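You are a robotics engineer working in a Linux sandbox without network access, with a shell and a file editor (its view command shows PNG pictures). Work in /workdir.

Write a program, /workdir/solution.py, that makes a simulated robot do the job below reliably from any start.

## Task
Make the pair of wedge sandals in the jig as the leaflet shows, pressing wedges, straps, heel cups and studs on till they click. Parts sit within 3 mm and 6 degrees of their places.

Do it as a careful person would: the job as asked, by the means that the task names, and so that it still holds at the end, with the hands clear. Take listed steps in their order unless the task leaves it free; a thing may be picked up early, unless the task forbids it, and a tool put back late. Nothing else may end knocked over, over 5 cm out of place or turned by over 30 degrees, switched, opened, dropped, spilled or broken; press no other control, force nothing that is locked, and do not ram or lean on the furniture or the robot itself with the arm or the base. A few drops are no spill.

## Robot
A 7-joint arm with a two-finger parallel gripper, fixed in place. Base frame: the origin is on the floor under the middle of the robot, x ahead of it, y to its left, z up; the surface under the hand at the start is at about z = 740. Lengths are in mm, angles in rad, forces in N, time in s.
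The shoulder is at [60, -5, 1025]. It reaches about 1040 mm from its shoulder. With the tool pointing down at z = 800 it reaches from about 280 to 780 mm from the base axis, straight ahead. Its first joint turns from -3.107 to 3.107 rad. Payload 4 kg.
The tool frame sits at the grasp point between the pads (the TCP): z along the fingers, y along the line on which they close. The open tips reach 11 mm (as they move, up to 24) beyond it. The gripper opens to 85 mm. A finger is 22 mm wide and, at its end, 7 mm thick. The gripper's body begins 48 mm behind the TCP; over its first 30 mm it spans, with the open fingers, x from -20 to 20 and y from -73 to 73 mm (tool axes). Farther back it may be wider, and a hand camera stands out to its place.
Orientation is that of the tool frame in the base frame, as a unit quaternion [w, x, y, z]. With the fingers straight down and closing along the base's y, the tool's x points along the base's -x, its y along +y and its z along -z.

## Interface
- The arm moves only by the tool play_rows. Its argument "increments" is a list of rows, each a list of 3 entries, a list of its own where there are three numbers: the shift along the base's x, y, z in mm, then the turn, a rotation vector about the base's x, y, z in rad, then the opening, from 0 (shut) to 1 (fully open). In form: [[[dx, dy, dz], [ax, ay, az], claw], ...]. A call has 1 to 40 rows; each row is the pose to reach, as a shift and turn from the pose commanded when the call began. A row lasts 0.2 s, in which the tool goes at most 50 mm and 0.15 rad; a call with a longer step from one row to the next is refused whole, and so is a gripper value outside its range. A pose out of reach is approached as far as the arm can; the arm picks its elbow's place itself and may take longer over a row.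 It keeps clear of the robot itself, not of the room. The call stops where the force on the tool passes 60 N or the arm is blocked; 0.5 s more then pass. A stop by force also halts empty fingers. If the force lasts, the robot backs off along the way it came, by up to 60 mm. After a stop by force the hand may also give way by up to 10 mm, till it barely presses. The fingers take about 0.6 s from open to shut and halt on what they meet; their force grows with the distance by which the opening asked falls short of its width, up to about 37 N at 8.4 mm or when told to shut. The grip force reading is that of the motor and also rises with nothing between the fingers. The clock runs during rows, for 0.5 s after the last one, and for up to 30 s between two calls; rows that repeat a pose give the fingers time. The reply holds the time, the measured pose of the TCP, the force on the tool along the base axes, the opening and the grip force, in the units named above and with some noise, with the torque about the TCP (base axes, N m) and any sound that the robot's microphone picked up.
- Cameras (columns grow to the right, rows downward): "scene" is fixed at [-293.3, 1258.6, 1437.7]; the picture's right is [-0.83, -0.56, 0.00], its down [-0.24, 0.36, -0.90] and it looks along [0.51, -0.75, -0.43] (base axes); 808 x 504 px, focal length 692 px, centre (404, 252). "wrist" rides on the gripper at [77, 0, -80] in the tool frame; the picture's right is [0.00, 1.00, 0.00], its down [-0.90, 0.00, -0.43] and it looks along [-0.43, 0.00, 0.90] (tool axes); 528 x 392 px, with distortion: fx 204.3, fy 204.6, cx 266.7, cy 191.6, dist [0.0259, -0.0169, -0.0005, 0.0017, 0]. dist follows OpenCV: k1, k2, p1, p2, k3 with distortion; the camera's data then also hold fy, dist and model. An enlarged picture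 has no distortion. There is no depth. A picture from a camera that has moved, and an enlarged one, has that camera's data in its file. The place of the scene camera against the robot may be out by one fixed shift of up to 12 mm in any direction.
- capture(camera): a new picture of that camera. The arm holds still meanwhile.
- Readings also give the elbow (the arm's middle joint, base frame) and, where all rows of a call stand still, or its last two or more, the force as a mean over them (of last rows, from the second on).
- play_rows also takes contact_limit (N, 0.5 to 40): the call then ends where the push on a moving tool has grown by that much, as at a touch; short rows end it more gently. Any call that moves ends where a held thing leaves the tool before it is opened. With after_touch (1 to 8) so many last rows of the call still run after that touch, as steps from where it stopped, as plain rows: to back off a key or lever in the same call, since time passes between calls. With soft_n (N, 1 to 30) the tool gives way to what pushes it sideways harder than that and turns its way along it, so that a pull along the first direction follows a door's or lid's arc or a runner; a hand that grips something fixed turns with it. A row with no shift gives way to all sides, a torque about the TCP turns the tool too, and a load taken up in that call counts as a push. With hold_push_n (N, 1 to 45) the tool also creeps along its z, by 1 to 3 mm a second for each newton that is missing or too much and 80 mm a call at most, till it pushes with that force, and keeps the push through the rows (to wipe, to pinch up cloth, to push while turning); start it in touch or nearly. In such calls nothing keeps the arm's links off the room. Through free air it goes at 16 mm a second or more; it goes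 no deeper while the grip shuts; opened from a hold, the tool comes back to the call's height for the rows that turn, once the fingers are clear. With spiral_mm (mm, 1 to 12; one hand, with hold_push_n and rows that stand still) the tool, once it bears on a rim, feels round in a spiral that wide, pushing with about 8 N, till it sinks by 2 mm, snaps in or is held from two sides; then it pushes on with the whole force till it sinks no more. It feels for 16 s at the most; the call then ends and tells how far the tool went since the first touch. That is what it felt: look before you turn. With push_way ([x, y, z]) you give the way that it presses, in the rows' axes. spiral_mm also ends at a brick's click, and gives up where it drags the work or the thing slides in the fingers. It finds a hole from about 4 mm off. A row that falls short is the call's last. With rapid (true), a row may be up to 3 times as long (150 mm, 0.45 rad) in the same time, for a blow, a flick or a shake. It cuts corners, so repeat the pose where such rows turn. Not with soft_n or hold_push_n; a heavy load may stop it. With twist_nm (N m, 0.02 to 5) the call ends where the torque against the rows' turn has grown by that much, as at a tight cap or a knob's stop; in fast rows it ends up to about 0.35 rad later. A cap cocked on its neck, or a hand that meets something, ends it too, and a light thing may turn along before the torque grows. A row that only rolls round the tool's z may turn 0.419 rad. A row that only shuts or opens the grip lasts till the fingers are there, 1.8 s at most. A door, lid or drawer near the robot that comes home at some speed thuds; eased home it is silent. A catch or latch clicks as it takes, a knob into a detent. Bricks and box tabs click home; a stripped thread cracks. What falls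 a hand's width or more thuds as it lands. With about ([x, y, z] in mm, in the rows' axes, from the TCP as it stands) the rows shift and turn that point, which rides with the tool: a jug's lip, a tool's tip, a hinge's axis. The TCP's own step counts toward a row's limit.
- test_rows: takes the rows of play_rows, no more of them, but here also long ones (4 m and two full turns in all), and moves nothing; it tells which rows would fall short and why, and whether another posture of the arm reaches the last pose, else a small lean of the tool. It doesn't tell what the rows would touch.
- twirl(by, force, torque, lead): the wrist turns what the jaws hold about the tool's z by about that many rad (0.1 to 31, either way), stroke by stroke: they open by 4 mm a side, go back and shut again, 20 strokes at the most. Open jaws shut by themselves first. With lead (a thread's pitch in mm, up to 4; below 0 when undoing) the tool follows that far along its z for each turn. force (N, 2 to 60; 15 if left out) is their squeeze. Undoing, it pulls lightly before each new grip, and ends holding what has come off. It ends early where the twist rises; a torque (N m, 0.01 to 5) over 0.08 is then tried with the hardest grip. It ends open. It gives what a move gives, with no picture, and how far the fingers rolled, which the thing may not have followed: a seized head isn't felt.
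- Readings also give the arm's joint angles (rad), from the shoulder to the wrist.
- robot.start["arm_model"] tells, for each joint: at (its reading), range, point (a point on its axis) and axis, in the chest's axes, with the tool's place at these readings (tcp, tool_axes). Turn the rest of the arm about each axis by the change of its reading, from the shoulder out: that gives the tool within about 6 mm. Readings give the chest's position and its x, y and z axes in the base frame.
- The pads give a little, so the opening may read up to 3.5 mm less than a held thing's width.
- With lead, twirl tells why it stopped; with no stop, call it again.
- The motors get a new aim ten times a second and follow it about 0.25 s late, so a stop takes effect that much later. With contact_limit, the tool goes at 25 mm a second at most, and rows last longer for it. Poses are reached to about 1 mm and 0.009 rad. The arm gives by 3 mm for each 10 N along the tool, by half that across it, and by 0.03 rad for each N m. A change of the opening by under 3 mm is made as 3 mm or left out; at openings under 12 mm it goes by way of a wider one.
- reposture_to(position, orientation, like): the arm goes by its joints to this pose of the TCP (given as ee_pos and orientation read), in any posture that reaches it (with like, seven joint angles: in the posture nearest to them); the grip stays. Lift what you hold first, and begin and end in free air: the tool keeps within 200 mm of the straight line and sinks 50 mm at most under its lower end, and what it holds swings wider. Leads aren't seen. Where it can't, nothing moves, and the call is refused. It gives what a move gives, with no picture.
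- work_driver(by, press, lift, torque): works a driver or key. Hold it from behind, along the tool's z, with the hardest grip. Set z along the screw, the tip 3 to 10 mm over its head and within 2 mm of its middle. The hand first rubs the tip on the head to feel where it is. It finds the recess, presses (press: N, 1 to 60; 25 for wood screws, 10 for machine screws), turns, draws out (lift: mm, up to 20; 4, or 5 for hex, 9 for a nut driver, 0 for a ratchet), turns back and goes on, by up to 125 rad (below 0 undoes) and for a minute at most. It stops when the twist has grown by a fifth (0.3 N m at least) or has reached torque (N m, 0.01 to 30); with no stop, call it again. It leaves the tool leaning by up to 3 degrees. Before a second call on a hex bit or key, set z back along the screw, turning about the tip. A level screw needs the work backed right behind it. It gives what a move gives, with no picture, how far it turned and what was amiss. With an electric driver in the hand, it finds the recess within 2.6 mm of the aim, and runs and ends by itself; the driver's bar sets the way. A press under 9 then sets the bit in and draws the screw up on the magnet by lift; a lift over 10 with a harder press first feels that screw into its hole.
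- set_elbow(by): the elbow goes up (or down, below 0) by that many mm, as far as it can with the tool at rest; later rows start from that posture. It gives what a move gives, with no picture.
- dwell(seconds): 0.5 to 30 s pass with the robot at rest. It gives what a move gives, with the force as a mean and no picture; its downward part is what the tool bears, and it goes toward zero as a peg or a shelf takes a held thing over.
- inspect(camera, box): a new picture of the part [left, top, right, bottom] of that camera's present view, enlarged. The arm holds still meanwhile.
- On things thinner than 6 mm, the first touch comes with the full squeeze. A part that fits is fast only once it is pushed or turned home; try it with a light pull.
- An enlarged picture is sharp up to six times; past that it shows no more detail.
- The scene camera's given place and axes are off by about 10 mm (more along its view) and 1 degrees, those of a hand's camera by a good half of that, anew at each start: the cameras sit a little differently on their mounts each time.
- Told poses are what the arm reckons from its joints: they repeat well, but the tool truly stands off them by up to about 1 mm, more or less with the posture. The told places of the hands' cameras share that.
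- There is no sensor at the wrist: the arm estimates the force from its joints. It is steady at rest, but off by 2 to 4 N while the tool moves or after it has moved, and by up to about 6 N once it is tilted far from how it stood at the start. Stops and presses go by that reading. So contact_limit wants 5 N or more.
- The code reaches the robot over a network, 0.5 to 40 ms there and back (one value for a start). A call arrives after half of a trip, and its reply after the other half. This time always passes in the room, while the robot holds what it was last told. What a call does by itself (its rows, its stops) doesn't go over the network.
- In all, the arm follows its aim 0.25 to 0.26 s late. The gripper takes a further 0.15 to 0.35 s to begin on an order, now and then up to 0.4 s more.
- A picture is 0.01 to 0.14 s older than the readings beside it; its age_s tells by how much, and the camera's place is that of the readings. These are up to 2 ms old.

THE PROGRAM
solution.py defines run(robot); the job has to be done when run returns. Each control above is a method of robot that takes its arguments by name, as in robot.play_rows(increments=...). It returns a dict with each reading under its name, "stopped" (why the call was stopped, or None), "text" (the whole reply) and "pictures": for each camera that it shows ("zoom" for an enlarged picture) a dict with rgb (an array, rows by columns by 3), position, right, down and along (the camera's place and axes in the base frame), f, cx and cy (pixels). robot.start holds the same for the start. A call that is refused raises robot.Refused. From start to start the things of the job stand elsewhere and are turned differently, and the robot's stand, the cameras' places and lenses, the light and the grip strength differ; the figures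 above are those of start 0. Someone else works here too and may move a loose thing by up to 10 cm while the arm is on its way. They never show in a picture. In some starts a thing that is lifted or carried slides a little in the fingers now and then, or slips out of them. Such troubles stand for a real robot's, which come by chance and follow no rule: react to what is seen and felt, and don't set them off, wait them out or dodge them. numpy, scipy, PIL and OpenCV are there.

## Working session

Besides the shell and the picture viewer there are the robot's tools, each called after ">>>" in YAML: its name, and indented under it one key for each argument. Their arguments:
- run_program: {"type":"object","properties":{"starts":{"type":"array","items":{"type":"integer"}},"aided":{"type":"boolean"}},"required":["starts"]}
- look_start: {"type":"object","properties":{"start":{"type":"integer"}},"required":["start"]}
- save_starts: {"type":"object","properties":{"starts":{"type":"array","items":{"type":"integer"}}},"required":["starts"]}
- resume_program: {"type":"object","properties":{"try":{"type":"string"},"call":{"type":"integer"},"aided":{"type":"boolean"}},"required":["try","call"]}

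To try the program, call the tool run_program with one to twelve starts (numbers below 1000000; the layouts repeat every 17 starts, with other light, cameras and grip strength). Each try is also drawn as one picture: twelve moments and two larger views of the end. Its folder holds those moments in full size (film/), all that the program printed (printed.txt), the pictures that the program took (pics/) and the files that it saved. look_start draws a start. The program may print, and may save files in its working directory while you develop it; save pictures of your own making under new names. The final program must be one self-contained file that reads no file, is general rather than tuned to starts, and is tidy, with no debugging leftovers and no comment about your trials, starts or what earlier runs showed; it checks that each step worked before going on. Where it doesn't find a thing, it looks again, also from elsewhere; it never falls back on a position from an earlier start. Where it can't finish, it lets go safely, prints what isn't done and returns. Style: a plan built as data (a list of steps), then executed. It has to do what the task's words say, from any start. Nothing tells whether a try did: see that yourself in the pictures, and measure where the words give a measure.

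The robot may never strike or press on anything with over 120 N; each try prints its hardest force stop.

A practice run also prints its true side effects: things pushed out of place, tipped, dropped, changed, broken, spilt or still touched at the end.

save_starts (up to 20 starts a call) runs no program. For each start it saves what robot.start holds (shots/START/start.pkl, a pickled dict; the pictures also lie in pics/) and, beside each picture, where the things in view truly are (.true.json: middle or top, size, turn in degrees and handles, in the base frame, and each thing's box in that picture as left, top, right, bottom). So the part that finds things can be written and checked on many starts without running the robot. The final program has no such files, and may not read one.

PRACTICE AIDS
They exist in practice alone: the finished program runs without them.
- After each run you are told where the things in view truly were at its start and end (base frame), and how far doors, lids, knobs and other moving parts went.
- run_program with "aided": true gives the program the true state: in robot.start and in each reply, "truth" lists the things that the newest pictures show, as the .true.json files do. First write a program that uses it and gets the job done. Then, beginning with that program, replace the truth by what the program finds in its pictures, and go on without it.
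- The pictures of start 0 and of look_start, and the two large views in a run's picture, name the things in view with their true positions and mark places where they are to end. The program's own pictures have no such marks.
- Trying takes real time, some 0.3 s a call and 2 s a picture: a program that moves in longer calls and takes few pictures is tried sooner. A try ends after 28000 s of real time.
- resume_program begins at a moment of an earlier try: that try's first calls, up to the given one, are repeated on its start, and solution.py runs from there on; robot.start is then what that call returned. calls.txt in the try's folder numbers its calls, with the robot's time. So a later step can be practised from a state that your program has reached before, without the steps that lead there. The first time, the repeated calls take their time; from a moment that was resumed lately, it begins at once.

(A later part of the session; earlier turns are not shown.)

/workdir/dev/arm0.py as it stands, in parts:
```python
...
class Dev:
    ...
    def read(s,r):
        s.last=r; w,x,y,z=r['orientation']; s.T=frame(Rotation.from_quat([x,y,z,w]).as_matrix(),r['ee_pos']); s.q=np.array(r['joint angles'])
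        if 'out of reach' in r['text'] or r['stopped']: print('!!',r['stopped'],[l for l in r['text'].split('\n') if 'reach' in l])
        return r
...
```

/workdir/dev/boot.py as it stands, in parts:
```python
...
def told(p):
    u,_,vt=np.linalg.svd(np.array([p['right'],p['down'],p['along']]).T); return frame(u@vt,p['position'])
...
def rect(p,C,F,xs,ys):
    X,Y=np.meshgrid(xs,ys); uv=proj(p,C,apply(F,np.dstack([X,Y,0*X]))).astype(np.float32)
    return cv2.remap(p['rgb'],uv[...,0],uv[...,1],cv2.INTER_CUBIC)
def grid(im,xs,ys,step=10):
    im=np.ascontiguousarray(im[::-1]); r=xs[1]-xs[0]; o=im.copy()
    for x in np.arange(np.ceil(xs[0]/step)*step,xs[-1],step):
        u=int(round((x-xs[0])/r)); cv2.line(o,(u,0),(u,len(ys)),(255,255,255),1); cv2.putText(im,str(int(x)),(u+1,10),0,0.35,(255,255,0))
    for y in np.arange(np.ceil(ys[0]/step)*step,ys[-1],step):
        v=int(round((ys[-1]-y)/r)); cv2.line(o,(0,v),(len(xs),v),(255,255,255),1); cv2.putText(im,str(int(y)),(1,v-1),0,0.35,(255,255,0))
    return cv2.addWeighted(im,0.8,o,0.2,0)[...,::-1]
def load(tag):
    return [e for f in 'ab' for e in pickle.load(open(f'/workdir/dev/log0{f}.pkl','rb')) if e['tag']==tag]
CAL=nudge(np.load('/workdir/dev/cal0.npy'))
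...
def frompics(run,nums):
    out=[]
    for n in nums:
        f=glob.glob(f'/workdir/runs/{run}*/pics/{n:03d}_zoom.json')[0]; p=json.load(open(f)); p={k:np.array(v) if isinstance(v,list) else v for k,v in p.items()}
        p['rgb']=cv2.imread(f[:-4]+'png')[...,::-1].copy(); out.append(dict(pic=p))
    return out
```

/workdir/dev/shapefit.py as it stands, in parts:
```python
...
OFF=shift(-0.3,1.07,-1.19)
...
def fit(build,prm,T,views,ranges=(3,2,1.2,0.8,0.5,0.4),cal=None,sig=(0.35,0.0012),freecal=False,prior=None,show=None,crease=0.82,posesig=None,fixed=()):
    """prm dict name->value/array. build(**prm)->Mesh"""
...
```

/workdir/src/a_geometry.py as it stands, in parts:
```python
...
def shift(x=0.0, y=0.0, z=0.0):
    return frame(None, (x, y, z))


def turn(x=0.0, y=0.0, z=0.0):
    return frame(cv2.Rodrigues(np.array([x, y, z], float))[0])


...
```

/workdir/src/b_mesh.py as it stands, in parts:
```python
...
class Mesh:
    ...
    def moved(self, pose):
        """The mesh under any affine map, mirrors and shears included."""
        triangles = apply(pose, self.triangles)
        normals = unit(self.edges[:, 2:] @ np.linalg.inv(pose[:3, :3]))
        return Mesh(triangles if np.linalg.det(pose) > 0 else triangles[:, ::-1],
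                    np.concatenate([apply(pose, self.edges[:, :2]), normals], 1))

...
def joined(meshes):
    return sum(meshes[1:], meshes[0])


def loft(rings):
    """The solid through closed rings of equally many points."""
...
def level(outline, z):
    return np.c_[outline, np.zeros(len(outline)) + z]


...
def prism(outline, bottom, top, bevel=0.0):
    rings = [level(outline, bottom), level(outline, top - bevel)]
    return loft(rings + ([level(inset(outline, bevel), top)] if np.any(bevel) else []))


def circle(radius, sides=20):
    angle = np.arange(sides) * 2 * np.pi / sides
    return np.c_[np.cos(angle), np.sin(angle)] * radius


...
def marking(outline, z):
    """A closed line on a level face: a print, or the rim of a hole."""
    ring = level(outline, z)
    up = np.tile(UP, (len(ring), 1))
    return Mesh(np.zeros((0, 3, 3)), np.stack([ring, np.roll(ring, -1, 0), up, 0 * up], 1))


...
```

View /workdir/tmp/a.png

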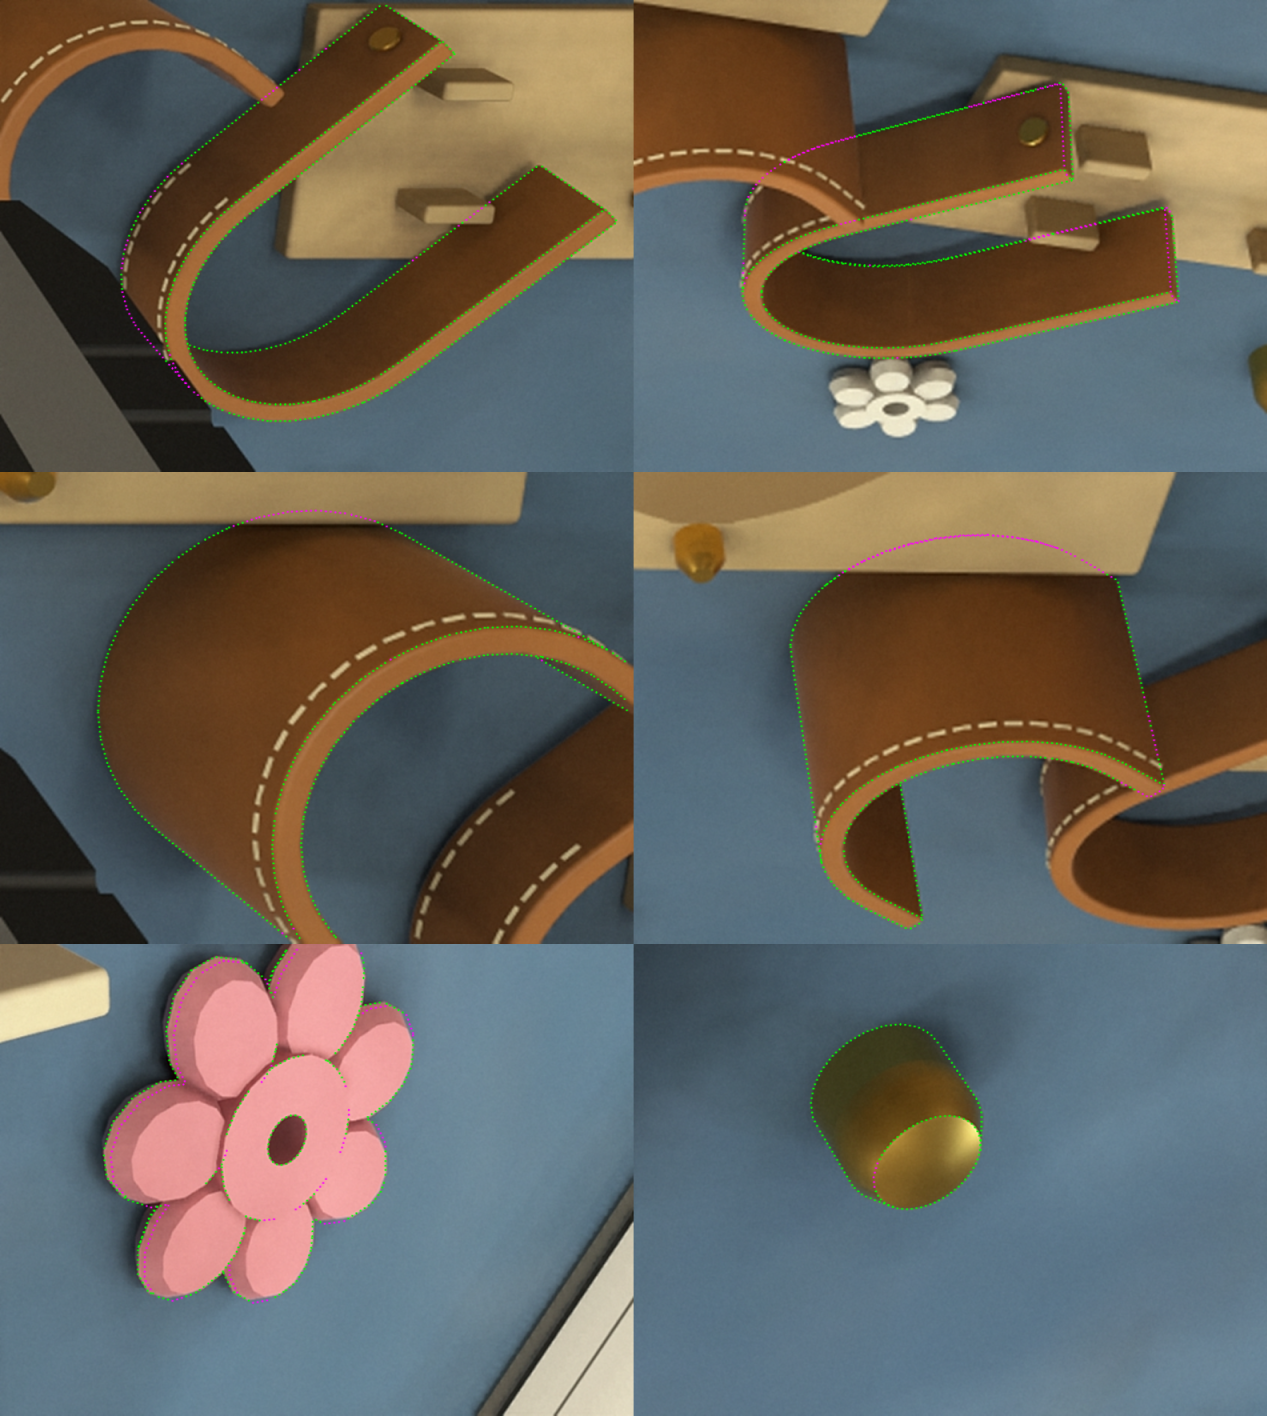

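```bash
cd /workdir; cat > dev/f6.py <<'E'
exec(open('/workdir/dev/shapefit.py').read())
def flower(n):
    def f(c,a,b,h,z1,s0,s1,hub,hh,hole):
        E=circle(1,14)*[a,b]; petal=loft([level(E*s0+[c,0],0),level(E+[c,0],z1),level(E*s1+[c,0],h)])
        return joined([petal.moved(turn(z=2*np.pi*k/n)) for k in range(n)])+prism(circle(hub,28),0,hh)+marking(circle(hole),hh)
    return f
p,T,_=fit(flower(7),dict(c=14.7,a=8.27,b=6.9,h=5.8,z1=3.3,s0=.85,s1=.85,hub=9.66,hh=6.5,hole=2.9),shift(712.76,-2.93,740.3)@turn(z=np.radians(1.56)),load('flower'),ranges=(.6,.5,.4,.3,.3),posesig=[9,9,.01,.01,.01,1]); print({k:round(float(v),2) for k,v in p.items()})
p,T,_=fit(flower(6),dict(c=9.87,a=5.48,b=4.64,h=5.8,z1=3.3,s0=.85,s1=.85,hub=6.5,hh=6.6,hole=2.9),shift(708,84.2,740.3)@turn(z=np.radians(27.4)),load('small'),ranges=(.6,.5,.4,.3,.3),posesig=[9,9,.01,.01,.01,1]); print({k:round(float(v),2) for k,v in p.items()})
ims=[]
for e,c in ((frompics('004',[12])[0],(605,350)),(load('rackR')[0],(605,-255))):
    xs=np.arange(-190,190,.3); ys=np.arange(-45,45,.3)
    ims.append(grid(rect(e['pic'],OFF@told(e['pic'])@CAL,shift(*c,756)@turn(z=-np.pi/2),xs,ys),xs,ys,20))
B=load('back'); b=[]
for i in (0,1,3,5):
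    im=cv2.resize(B[i]['pic']['rgb'][...,::-1],None,fx=1.2,fy=1.2); b.append(im)
ims+=[np.hstack(b[:2]),np.hstack(b[2:])]
w=max(i.shape[1] for i in ims); cv2.imwrite('/workdir/tmp/a.png',np.vstack([np.pad(i,((0,0),(0,w-i.shape[1]),(0,0))) for i in ims]))
im=cv2.imread('/workdir/runs/003_start0/pics/003_zoom.png')[::-1,::-1][20:200,270:528]; cv2.imwrite('/workdir/tmp/b.png',cv2.resize(im,None,fx=3.5,fy=3.5,interpolation=cv2.INTER_CUBIC))
E
python3 dev/f6.py
```

```text
n 2496 med|r| 0.011 inl 0.96 pos [712.687  -2.925 740.3  ] rot [-0.038  0.073  1.568] dv rms [0.08  0.116 0.079 0.154 0.131 0.063]
{'c': 14.69, 'a': 8.31, 'b': 6.93, 'h': 5.8, 'z1': 3.25, 's0': 0.77, 's1': 0.8, 'hub': 9.63, 'hh': 6.79, 'hole': 2.92}
n 2243 med|r| 0.011 inl 0.99 pos [708.13   84.351 740.3  ] rot [-0.025  0.096 27.401] dv rms [0.145 0.103 0.09  0.173 0.191 0.162]
{'c': 9.94, 'a': 5.63, 'b': 4.71, 'h': 5.12, 'z1': 2.56, 's0': 0.79, 's1': 0.8, 'hub': 6.53, 'hh': 6.12, 'hole': 2.94}
```

View /workdir/tmp/a.png

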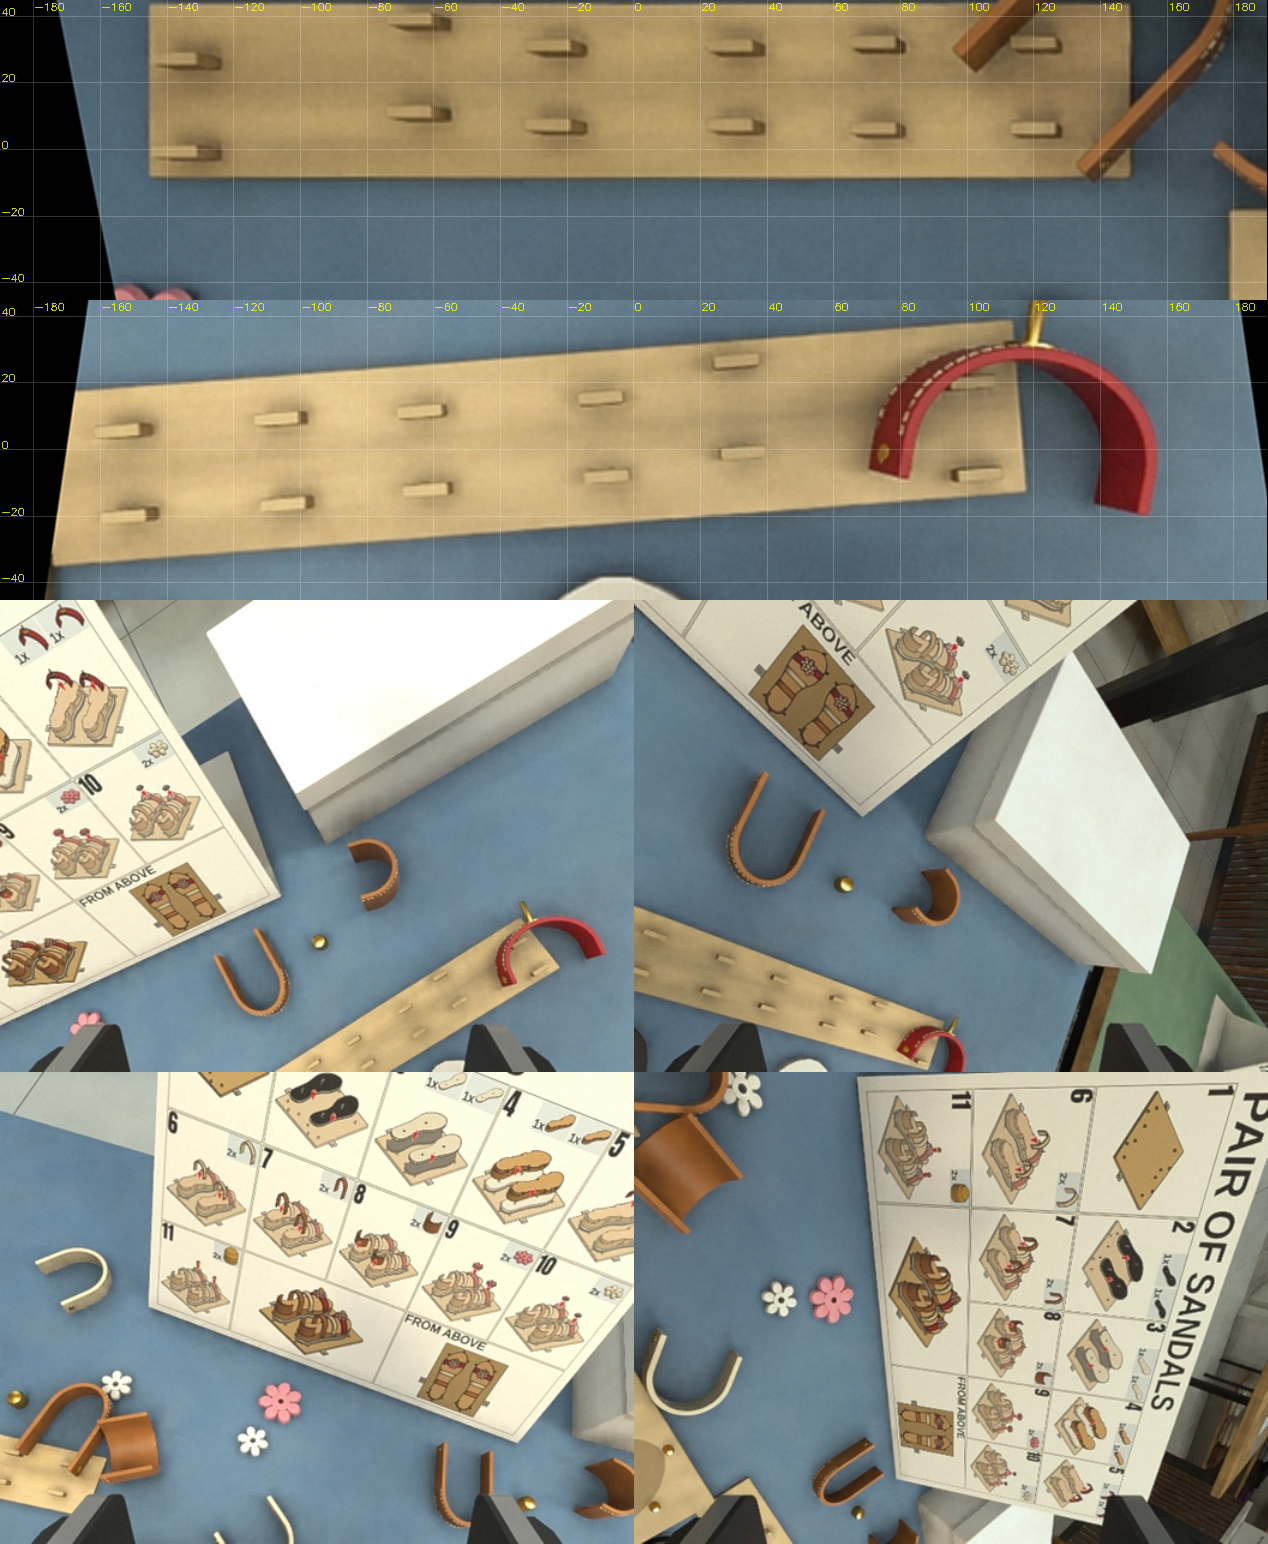

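View /workdir/tmp/b.png

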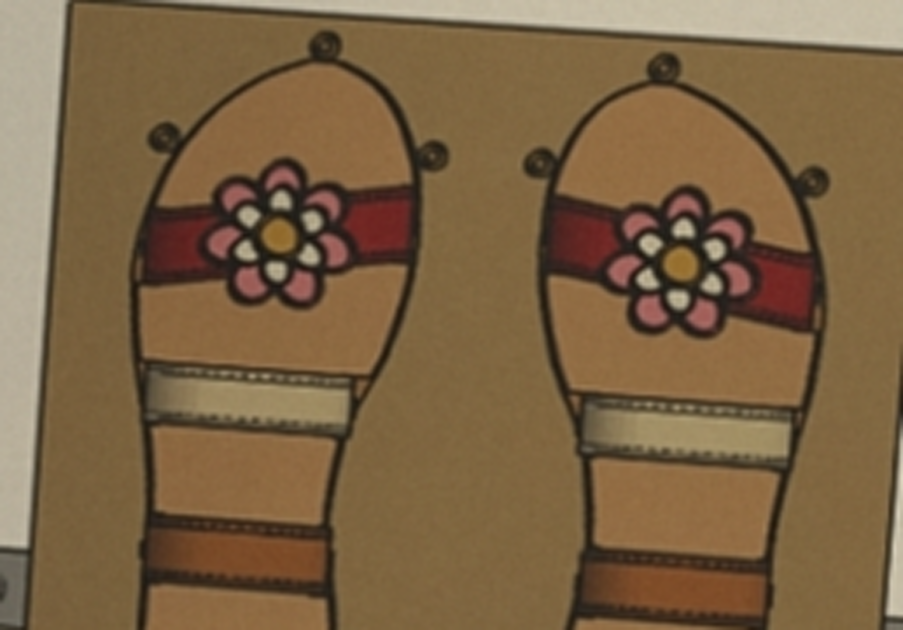

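```bash
cd /workdir; ls -la . src dev
```

```text
.:
total 60
drwxr-xr-x  9 agent agent 4096 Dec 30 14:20 .
drwxr-xr-x 22 root  root  4096 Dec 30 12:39 ..
drwxr-xr-x  2 agent agent 4096 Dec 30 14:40 dev
-rw-r--r--  1 agent agent 1969 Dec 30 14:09 dev_base.py
-rw-r--r--  1 agent agent 1212 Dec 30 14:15 kin.py
-rw-r--r--  1 agent agent 1058 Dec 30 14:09 mont.py
drwxr-xr-x  2 agent agent 4096 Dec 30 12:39 pics
drwxr-xr-x  9 agent agent 4096 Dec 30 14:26 runs
drwxr-xr-x 19 agent agent 4096 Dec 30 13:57 shots
-rw-r--r--  1 agent agent 6871 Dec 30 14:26 solution.py
drwxr-xr-x  2 agent agent 4096 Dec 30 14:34 src
drwxr-xr-x  3 agent agent 4096 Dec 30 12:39 start0
drwxr-xr-x  2 agent agent 4096 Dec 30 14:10 tmp

dev:
total 55652
drwxr-xr-x 2 agent agent     4096 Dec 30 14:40 .
drwxr-xr-x 9 agent agent     4096 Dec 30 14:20 ..
-rw-r--r-- 1 agent agent     1152 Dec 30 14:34 O1.npy
-rw-r--r-- 1 agent agent     1152 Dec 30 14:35 O2.npy
-rw-r--r-- 1 agent agent     3878 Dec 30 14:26 arm0.py
-rw-r--r-- 1 agent agent     1796 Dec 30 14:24 b1.py
-rw-r--r-- 1 agent agent     1818 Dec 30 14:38 boot.py
-rw-r--r-- 1 agent agent      176 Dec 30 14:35 cal0.npy
-rw-r--r-- 1 agent agent     1261 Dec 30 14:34 f1.py
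-rw-r--r-- 1 agent agent     1918 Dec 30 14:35 f2.py
-rw-r--r-- 1 agent agent     2180 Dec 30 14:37 f3.py
-rw-r--r-- 1 agent agent      870 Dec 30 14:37 f4.py
-rw-r--r-- 1 agent agent     2671 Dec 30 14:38 f5.py
-rw-r--r-- 1 agent agent     1606 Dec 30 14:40 f6.py
-rw-r--r-- 1 agent agent 25644478 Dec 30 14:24 log0a.pkl
-rw-r--r-- 1 agent agent 31273863 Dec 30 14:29 log0b.pkl
-rw-r--r-- 1 agent agent     5617 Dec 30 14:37 shapefit.py

src:
total 20
drwxr-xr-x 2 agent agent 4096 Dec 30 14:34 .
drwxr-xr-x 9 agent agent 4096 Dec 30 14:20 ..
-rw-r--r-- 1 agent agent 1926 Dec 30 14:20 a_geometry.py
-rw-r--r-- 1 agent agent 4717 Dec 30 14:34 b_mesh.py
```

```bash
cd /workdir; cat src/a_geometry.py src/b_mesh.py
```

```text
"""Makes the pair of wedge sandals in the jig, in the order of the leaflet.

Every part is a small 3D model that is fitted to the edges in enlarged pictures of the
wrist camera. Lengths are in mm, angles in rad, poses are 4 x 4 matrices in the base frame.
"""
import itertools

import cv2
import numpy as np
from scipy import ndimage
from scipy.spatial import cKDTree
from scipy.spatial.transform import Rotation

# ------------------------------------------------------------------------------ geometry

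UP = np.array([0.0, 0.0, 1.0])


def unit(v):
    v = np.asarray(v, float)
    return v / np.maximum(np.linalg.norm(v, axis=-1, keepdims=True), 1e-12)


def wrap(angle):
    return (angle + np.pi) % (2 * np.pi) - np.pi


def frame(rotation=None, position=(0, 0, 0)):
    pose = np.eye(4)
    if rotation is not None:
        pose[:3, :3] = rotation
    pose[:3, 3] = position
    return pose


def shift(x=0.0, y=0.0, z=0.0):
    return frame(None, (x, y, z))


def turn(x=0.0, y=0.0, z=0.0):
    return frame(cv2.Rodrigues(np.array([x, y, z], float))[0])


def nudge(step):
    """The pose for a shift (first three numbers) and a rotation vector (last three)."""
    return shift(*step[:3]) @ turn(*step[3:])


def inverse(pose):
    return frame(pose[:3, :3].T, -pose[:3, :3].T @ pose[:3, 3])


def apply(pose, points):
    return np.asarray(points, float) @ pose[:3, :3].T + pose[:3, 3]


def rotation_vector(pose):
    return Rotation.from_matrix(pose[:3, :3]).as_rotvec()


def difference(a, b):
    """Distance and angle between two poses."""
    return np.linalg.norm(a[:3, 3] - b[:3, 3]), np.linalg.norm(rotation_vector(inverse(a) @ b))


def heading(pose):
    return np.arctan2(pose[1, 0], pose[0, 0])


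def align(a, b):
    """The shortest turn that takes direction a to direction b."""
    axis = np.cross(unit(a), unit(b))
    return turn(*unit(axis) * np.arctan2(np.linalg.norm(axis), unit(a) @ unit(b)))


# -------------------------------------------------------------------------------- meshes


def area_normal(ring):
    return unit(np.cross(ring, np.roll(ring, -1, 0)).sum(0))


def cap(ring):
    """Triangles that fill a nearly flat polygon, cut off ear by ear."""
    normal, left, triangles = area_normal(ring), np.array(ring), []
    while len(left) > 2:
        corners = np.stack([np.roll(left, 1, 0), left, np.roll(left, -1, 0)], 1)
        inward = np.cross(normal, np.roll(corners, -1, 1) - corners)
        depth = inward @ left.T - (inward * corners).sum(2)[..., None]
        bulging = (inward[:, 0] * (corners[:, 2] - corners[:, 1])).sum(1) > 1e-9
        blocked = ~bulging | (depth > 1e-9).all(1).any(1)
        ear = np.argmin(np.linalg.norm(corners[:, 0] - corners[:, 2], axis=1) + 1e4 * blocked)
        triangles.append(corners[ear])
        left = np.delete(left, ear, 0)
    return np.array(triangles)


class Mesh:
    """Triangles, and edges as (start, end, normal of one face, normal of the other)."""

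    def __init__(self, triangles, edges):
        self.triangles, self.edges = triangles, edges

    def __add__(self, other):
        return Mesh(np.vstack([self.triangles, other.triangles]),
                    np.vstack([self.edges, other.edges]))

    def moved(self, pose):
        """The mesh under any affine map, mirrors and shears included."""
        triangles = apply(pose, self.triangles)
        normals = unit(self.edges[:, 2:] @ np.linalg.inv(pose[:3, :3]))
        return Mesh(triangles if np.linalg.det(pose) > 0 else triangles[:, ::-1],
                    np.concatenate([apply(pose, self.edges[:, :2]), normals], 1))

    def without_edges(self):
        return Mesh(self.triangles, self.edges[:0])


def joined(meshes):
    return sum(meshes[1:], meshes[0])


def loft(rings):
    """The solid through closed rings of equally many points."""
    rings = np.array(rings, float)
    if area_normal(rings[0]) @ (rings[1] - rings[0]).mean(0) < 0:
        rings = rings[:, ::-1]
    ahead = np.roll(rings, -1, 1)
    a, b, c, d = rings[:-1], ahead[:-1], ahead[1:], rings[1:]
    sides = unit(np.cross(c - a, d - b))
    ends = np.array([-area_normal(rings[0]), area_normal(rings[-1])])[:, None] + 0 * sides[:1]
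    bands = np.concatenate([ends[:1], sides, ends[1:]])
    around = np.stack([rings, ahead, bands[:-1], bands[1:]], 2)
    along = np.stack([a, d, np.roll(sides, 1, 1), sides], 2)
    walls = np.stack([np.stack([a, b, c], 2), np.stack([a, c, d], 2)]).reshape(-1, 3, 3)
    return Mesh(np.vstack([walls, cap(rings[0][::-1]), cap(rings[-1])]),
                np.vstack([around.reshape(-1, 4, 3), along.reshape(-1, 4, 3)]))


def level(outline, z):
    return np.c_[outline, np.zeros(len(outline)) + z]


def inset(outline, by):
    """A counter-clockwise outline with its corners drawn in."""
    along = unit(np.roll(outline, -1, 0) - outline)
    after = np.c_[-along[:, 1], along[:, 0]]
    before = np.roll(after, 1, 0)
    mitre = (before + after) / np.maximum(1 + (before * after).sum(1), 0.5)[:, None]
    return outline + mitre * np.reshape(by, (-1, 1))


def prism(outline, bottom, top, bevel=0.0):
    rings = [level(outline, bottom), level(outline, top - bevel)]
    return loft(rings + ([level(inset(outline, bevel), top)] if np.any(bevel) else []))


def circle(radius, sides=20):
    angle = np.arange(sides) * 2 * np.pi / sides
    return np.c_[np.cos(angle), np.sin(angle)] * radius


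def rectangle(x0, x1, y0, y1):
    return np.array([[x0, y0], [x1, y0], [x1, y1], [x0, y1]], float)


def lathe(profile, sides=20):
    return loft([level(circle(radius, sides), z) for radius, z in profile])


def marking(outline, z):
    """A closed line on a level face: a print, or the rim of a hole."""
    ring = level(outline, z)
    up = np.tile(UP, (len(ring), 1))
    return Mesh(np.zeros((0, 3, 3)), np.stack([ring, np.roll(ring, -1, 0), up, 0 * up], 1))


def arch(span, height, rise, width, thickness, bevel):
    """A band that stands on two legs at z = 0, spans x and is wide along y."""
    angle = np.linspace(0, np.pi, 21)
    a, b = (span - thickness) / 2, rise - thickness / 2
    path = np.c_[a * np.cos(angle), 0 * angle, height - rise + b * np.sin(angle)]
    outward = unit(np.c_[b * np.cos(angle), 0 * angle, a * np.sin(angle)])
    path = np.vstack([[a, 0, 0], path, [-a, 0, 0]])
    outward = np.vstack([outward[0], outward, outward[-1]])
    t, w = thickness / 2, width / 2
    half = np.array([[t, bevel - w], [t, w - bevel], [t - bevel, w], [bevel - t, w]])
    section = np.vstack([half, -half]) if bevel else rectangle(-t, t, -w, w)
    return loft(path[:, None] + outward[:, None] * section[:, :1] + section[:, 1:] * [0, 1, 0])
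```

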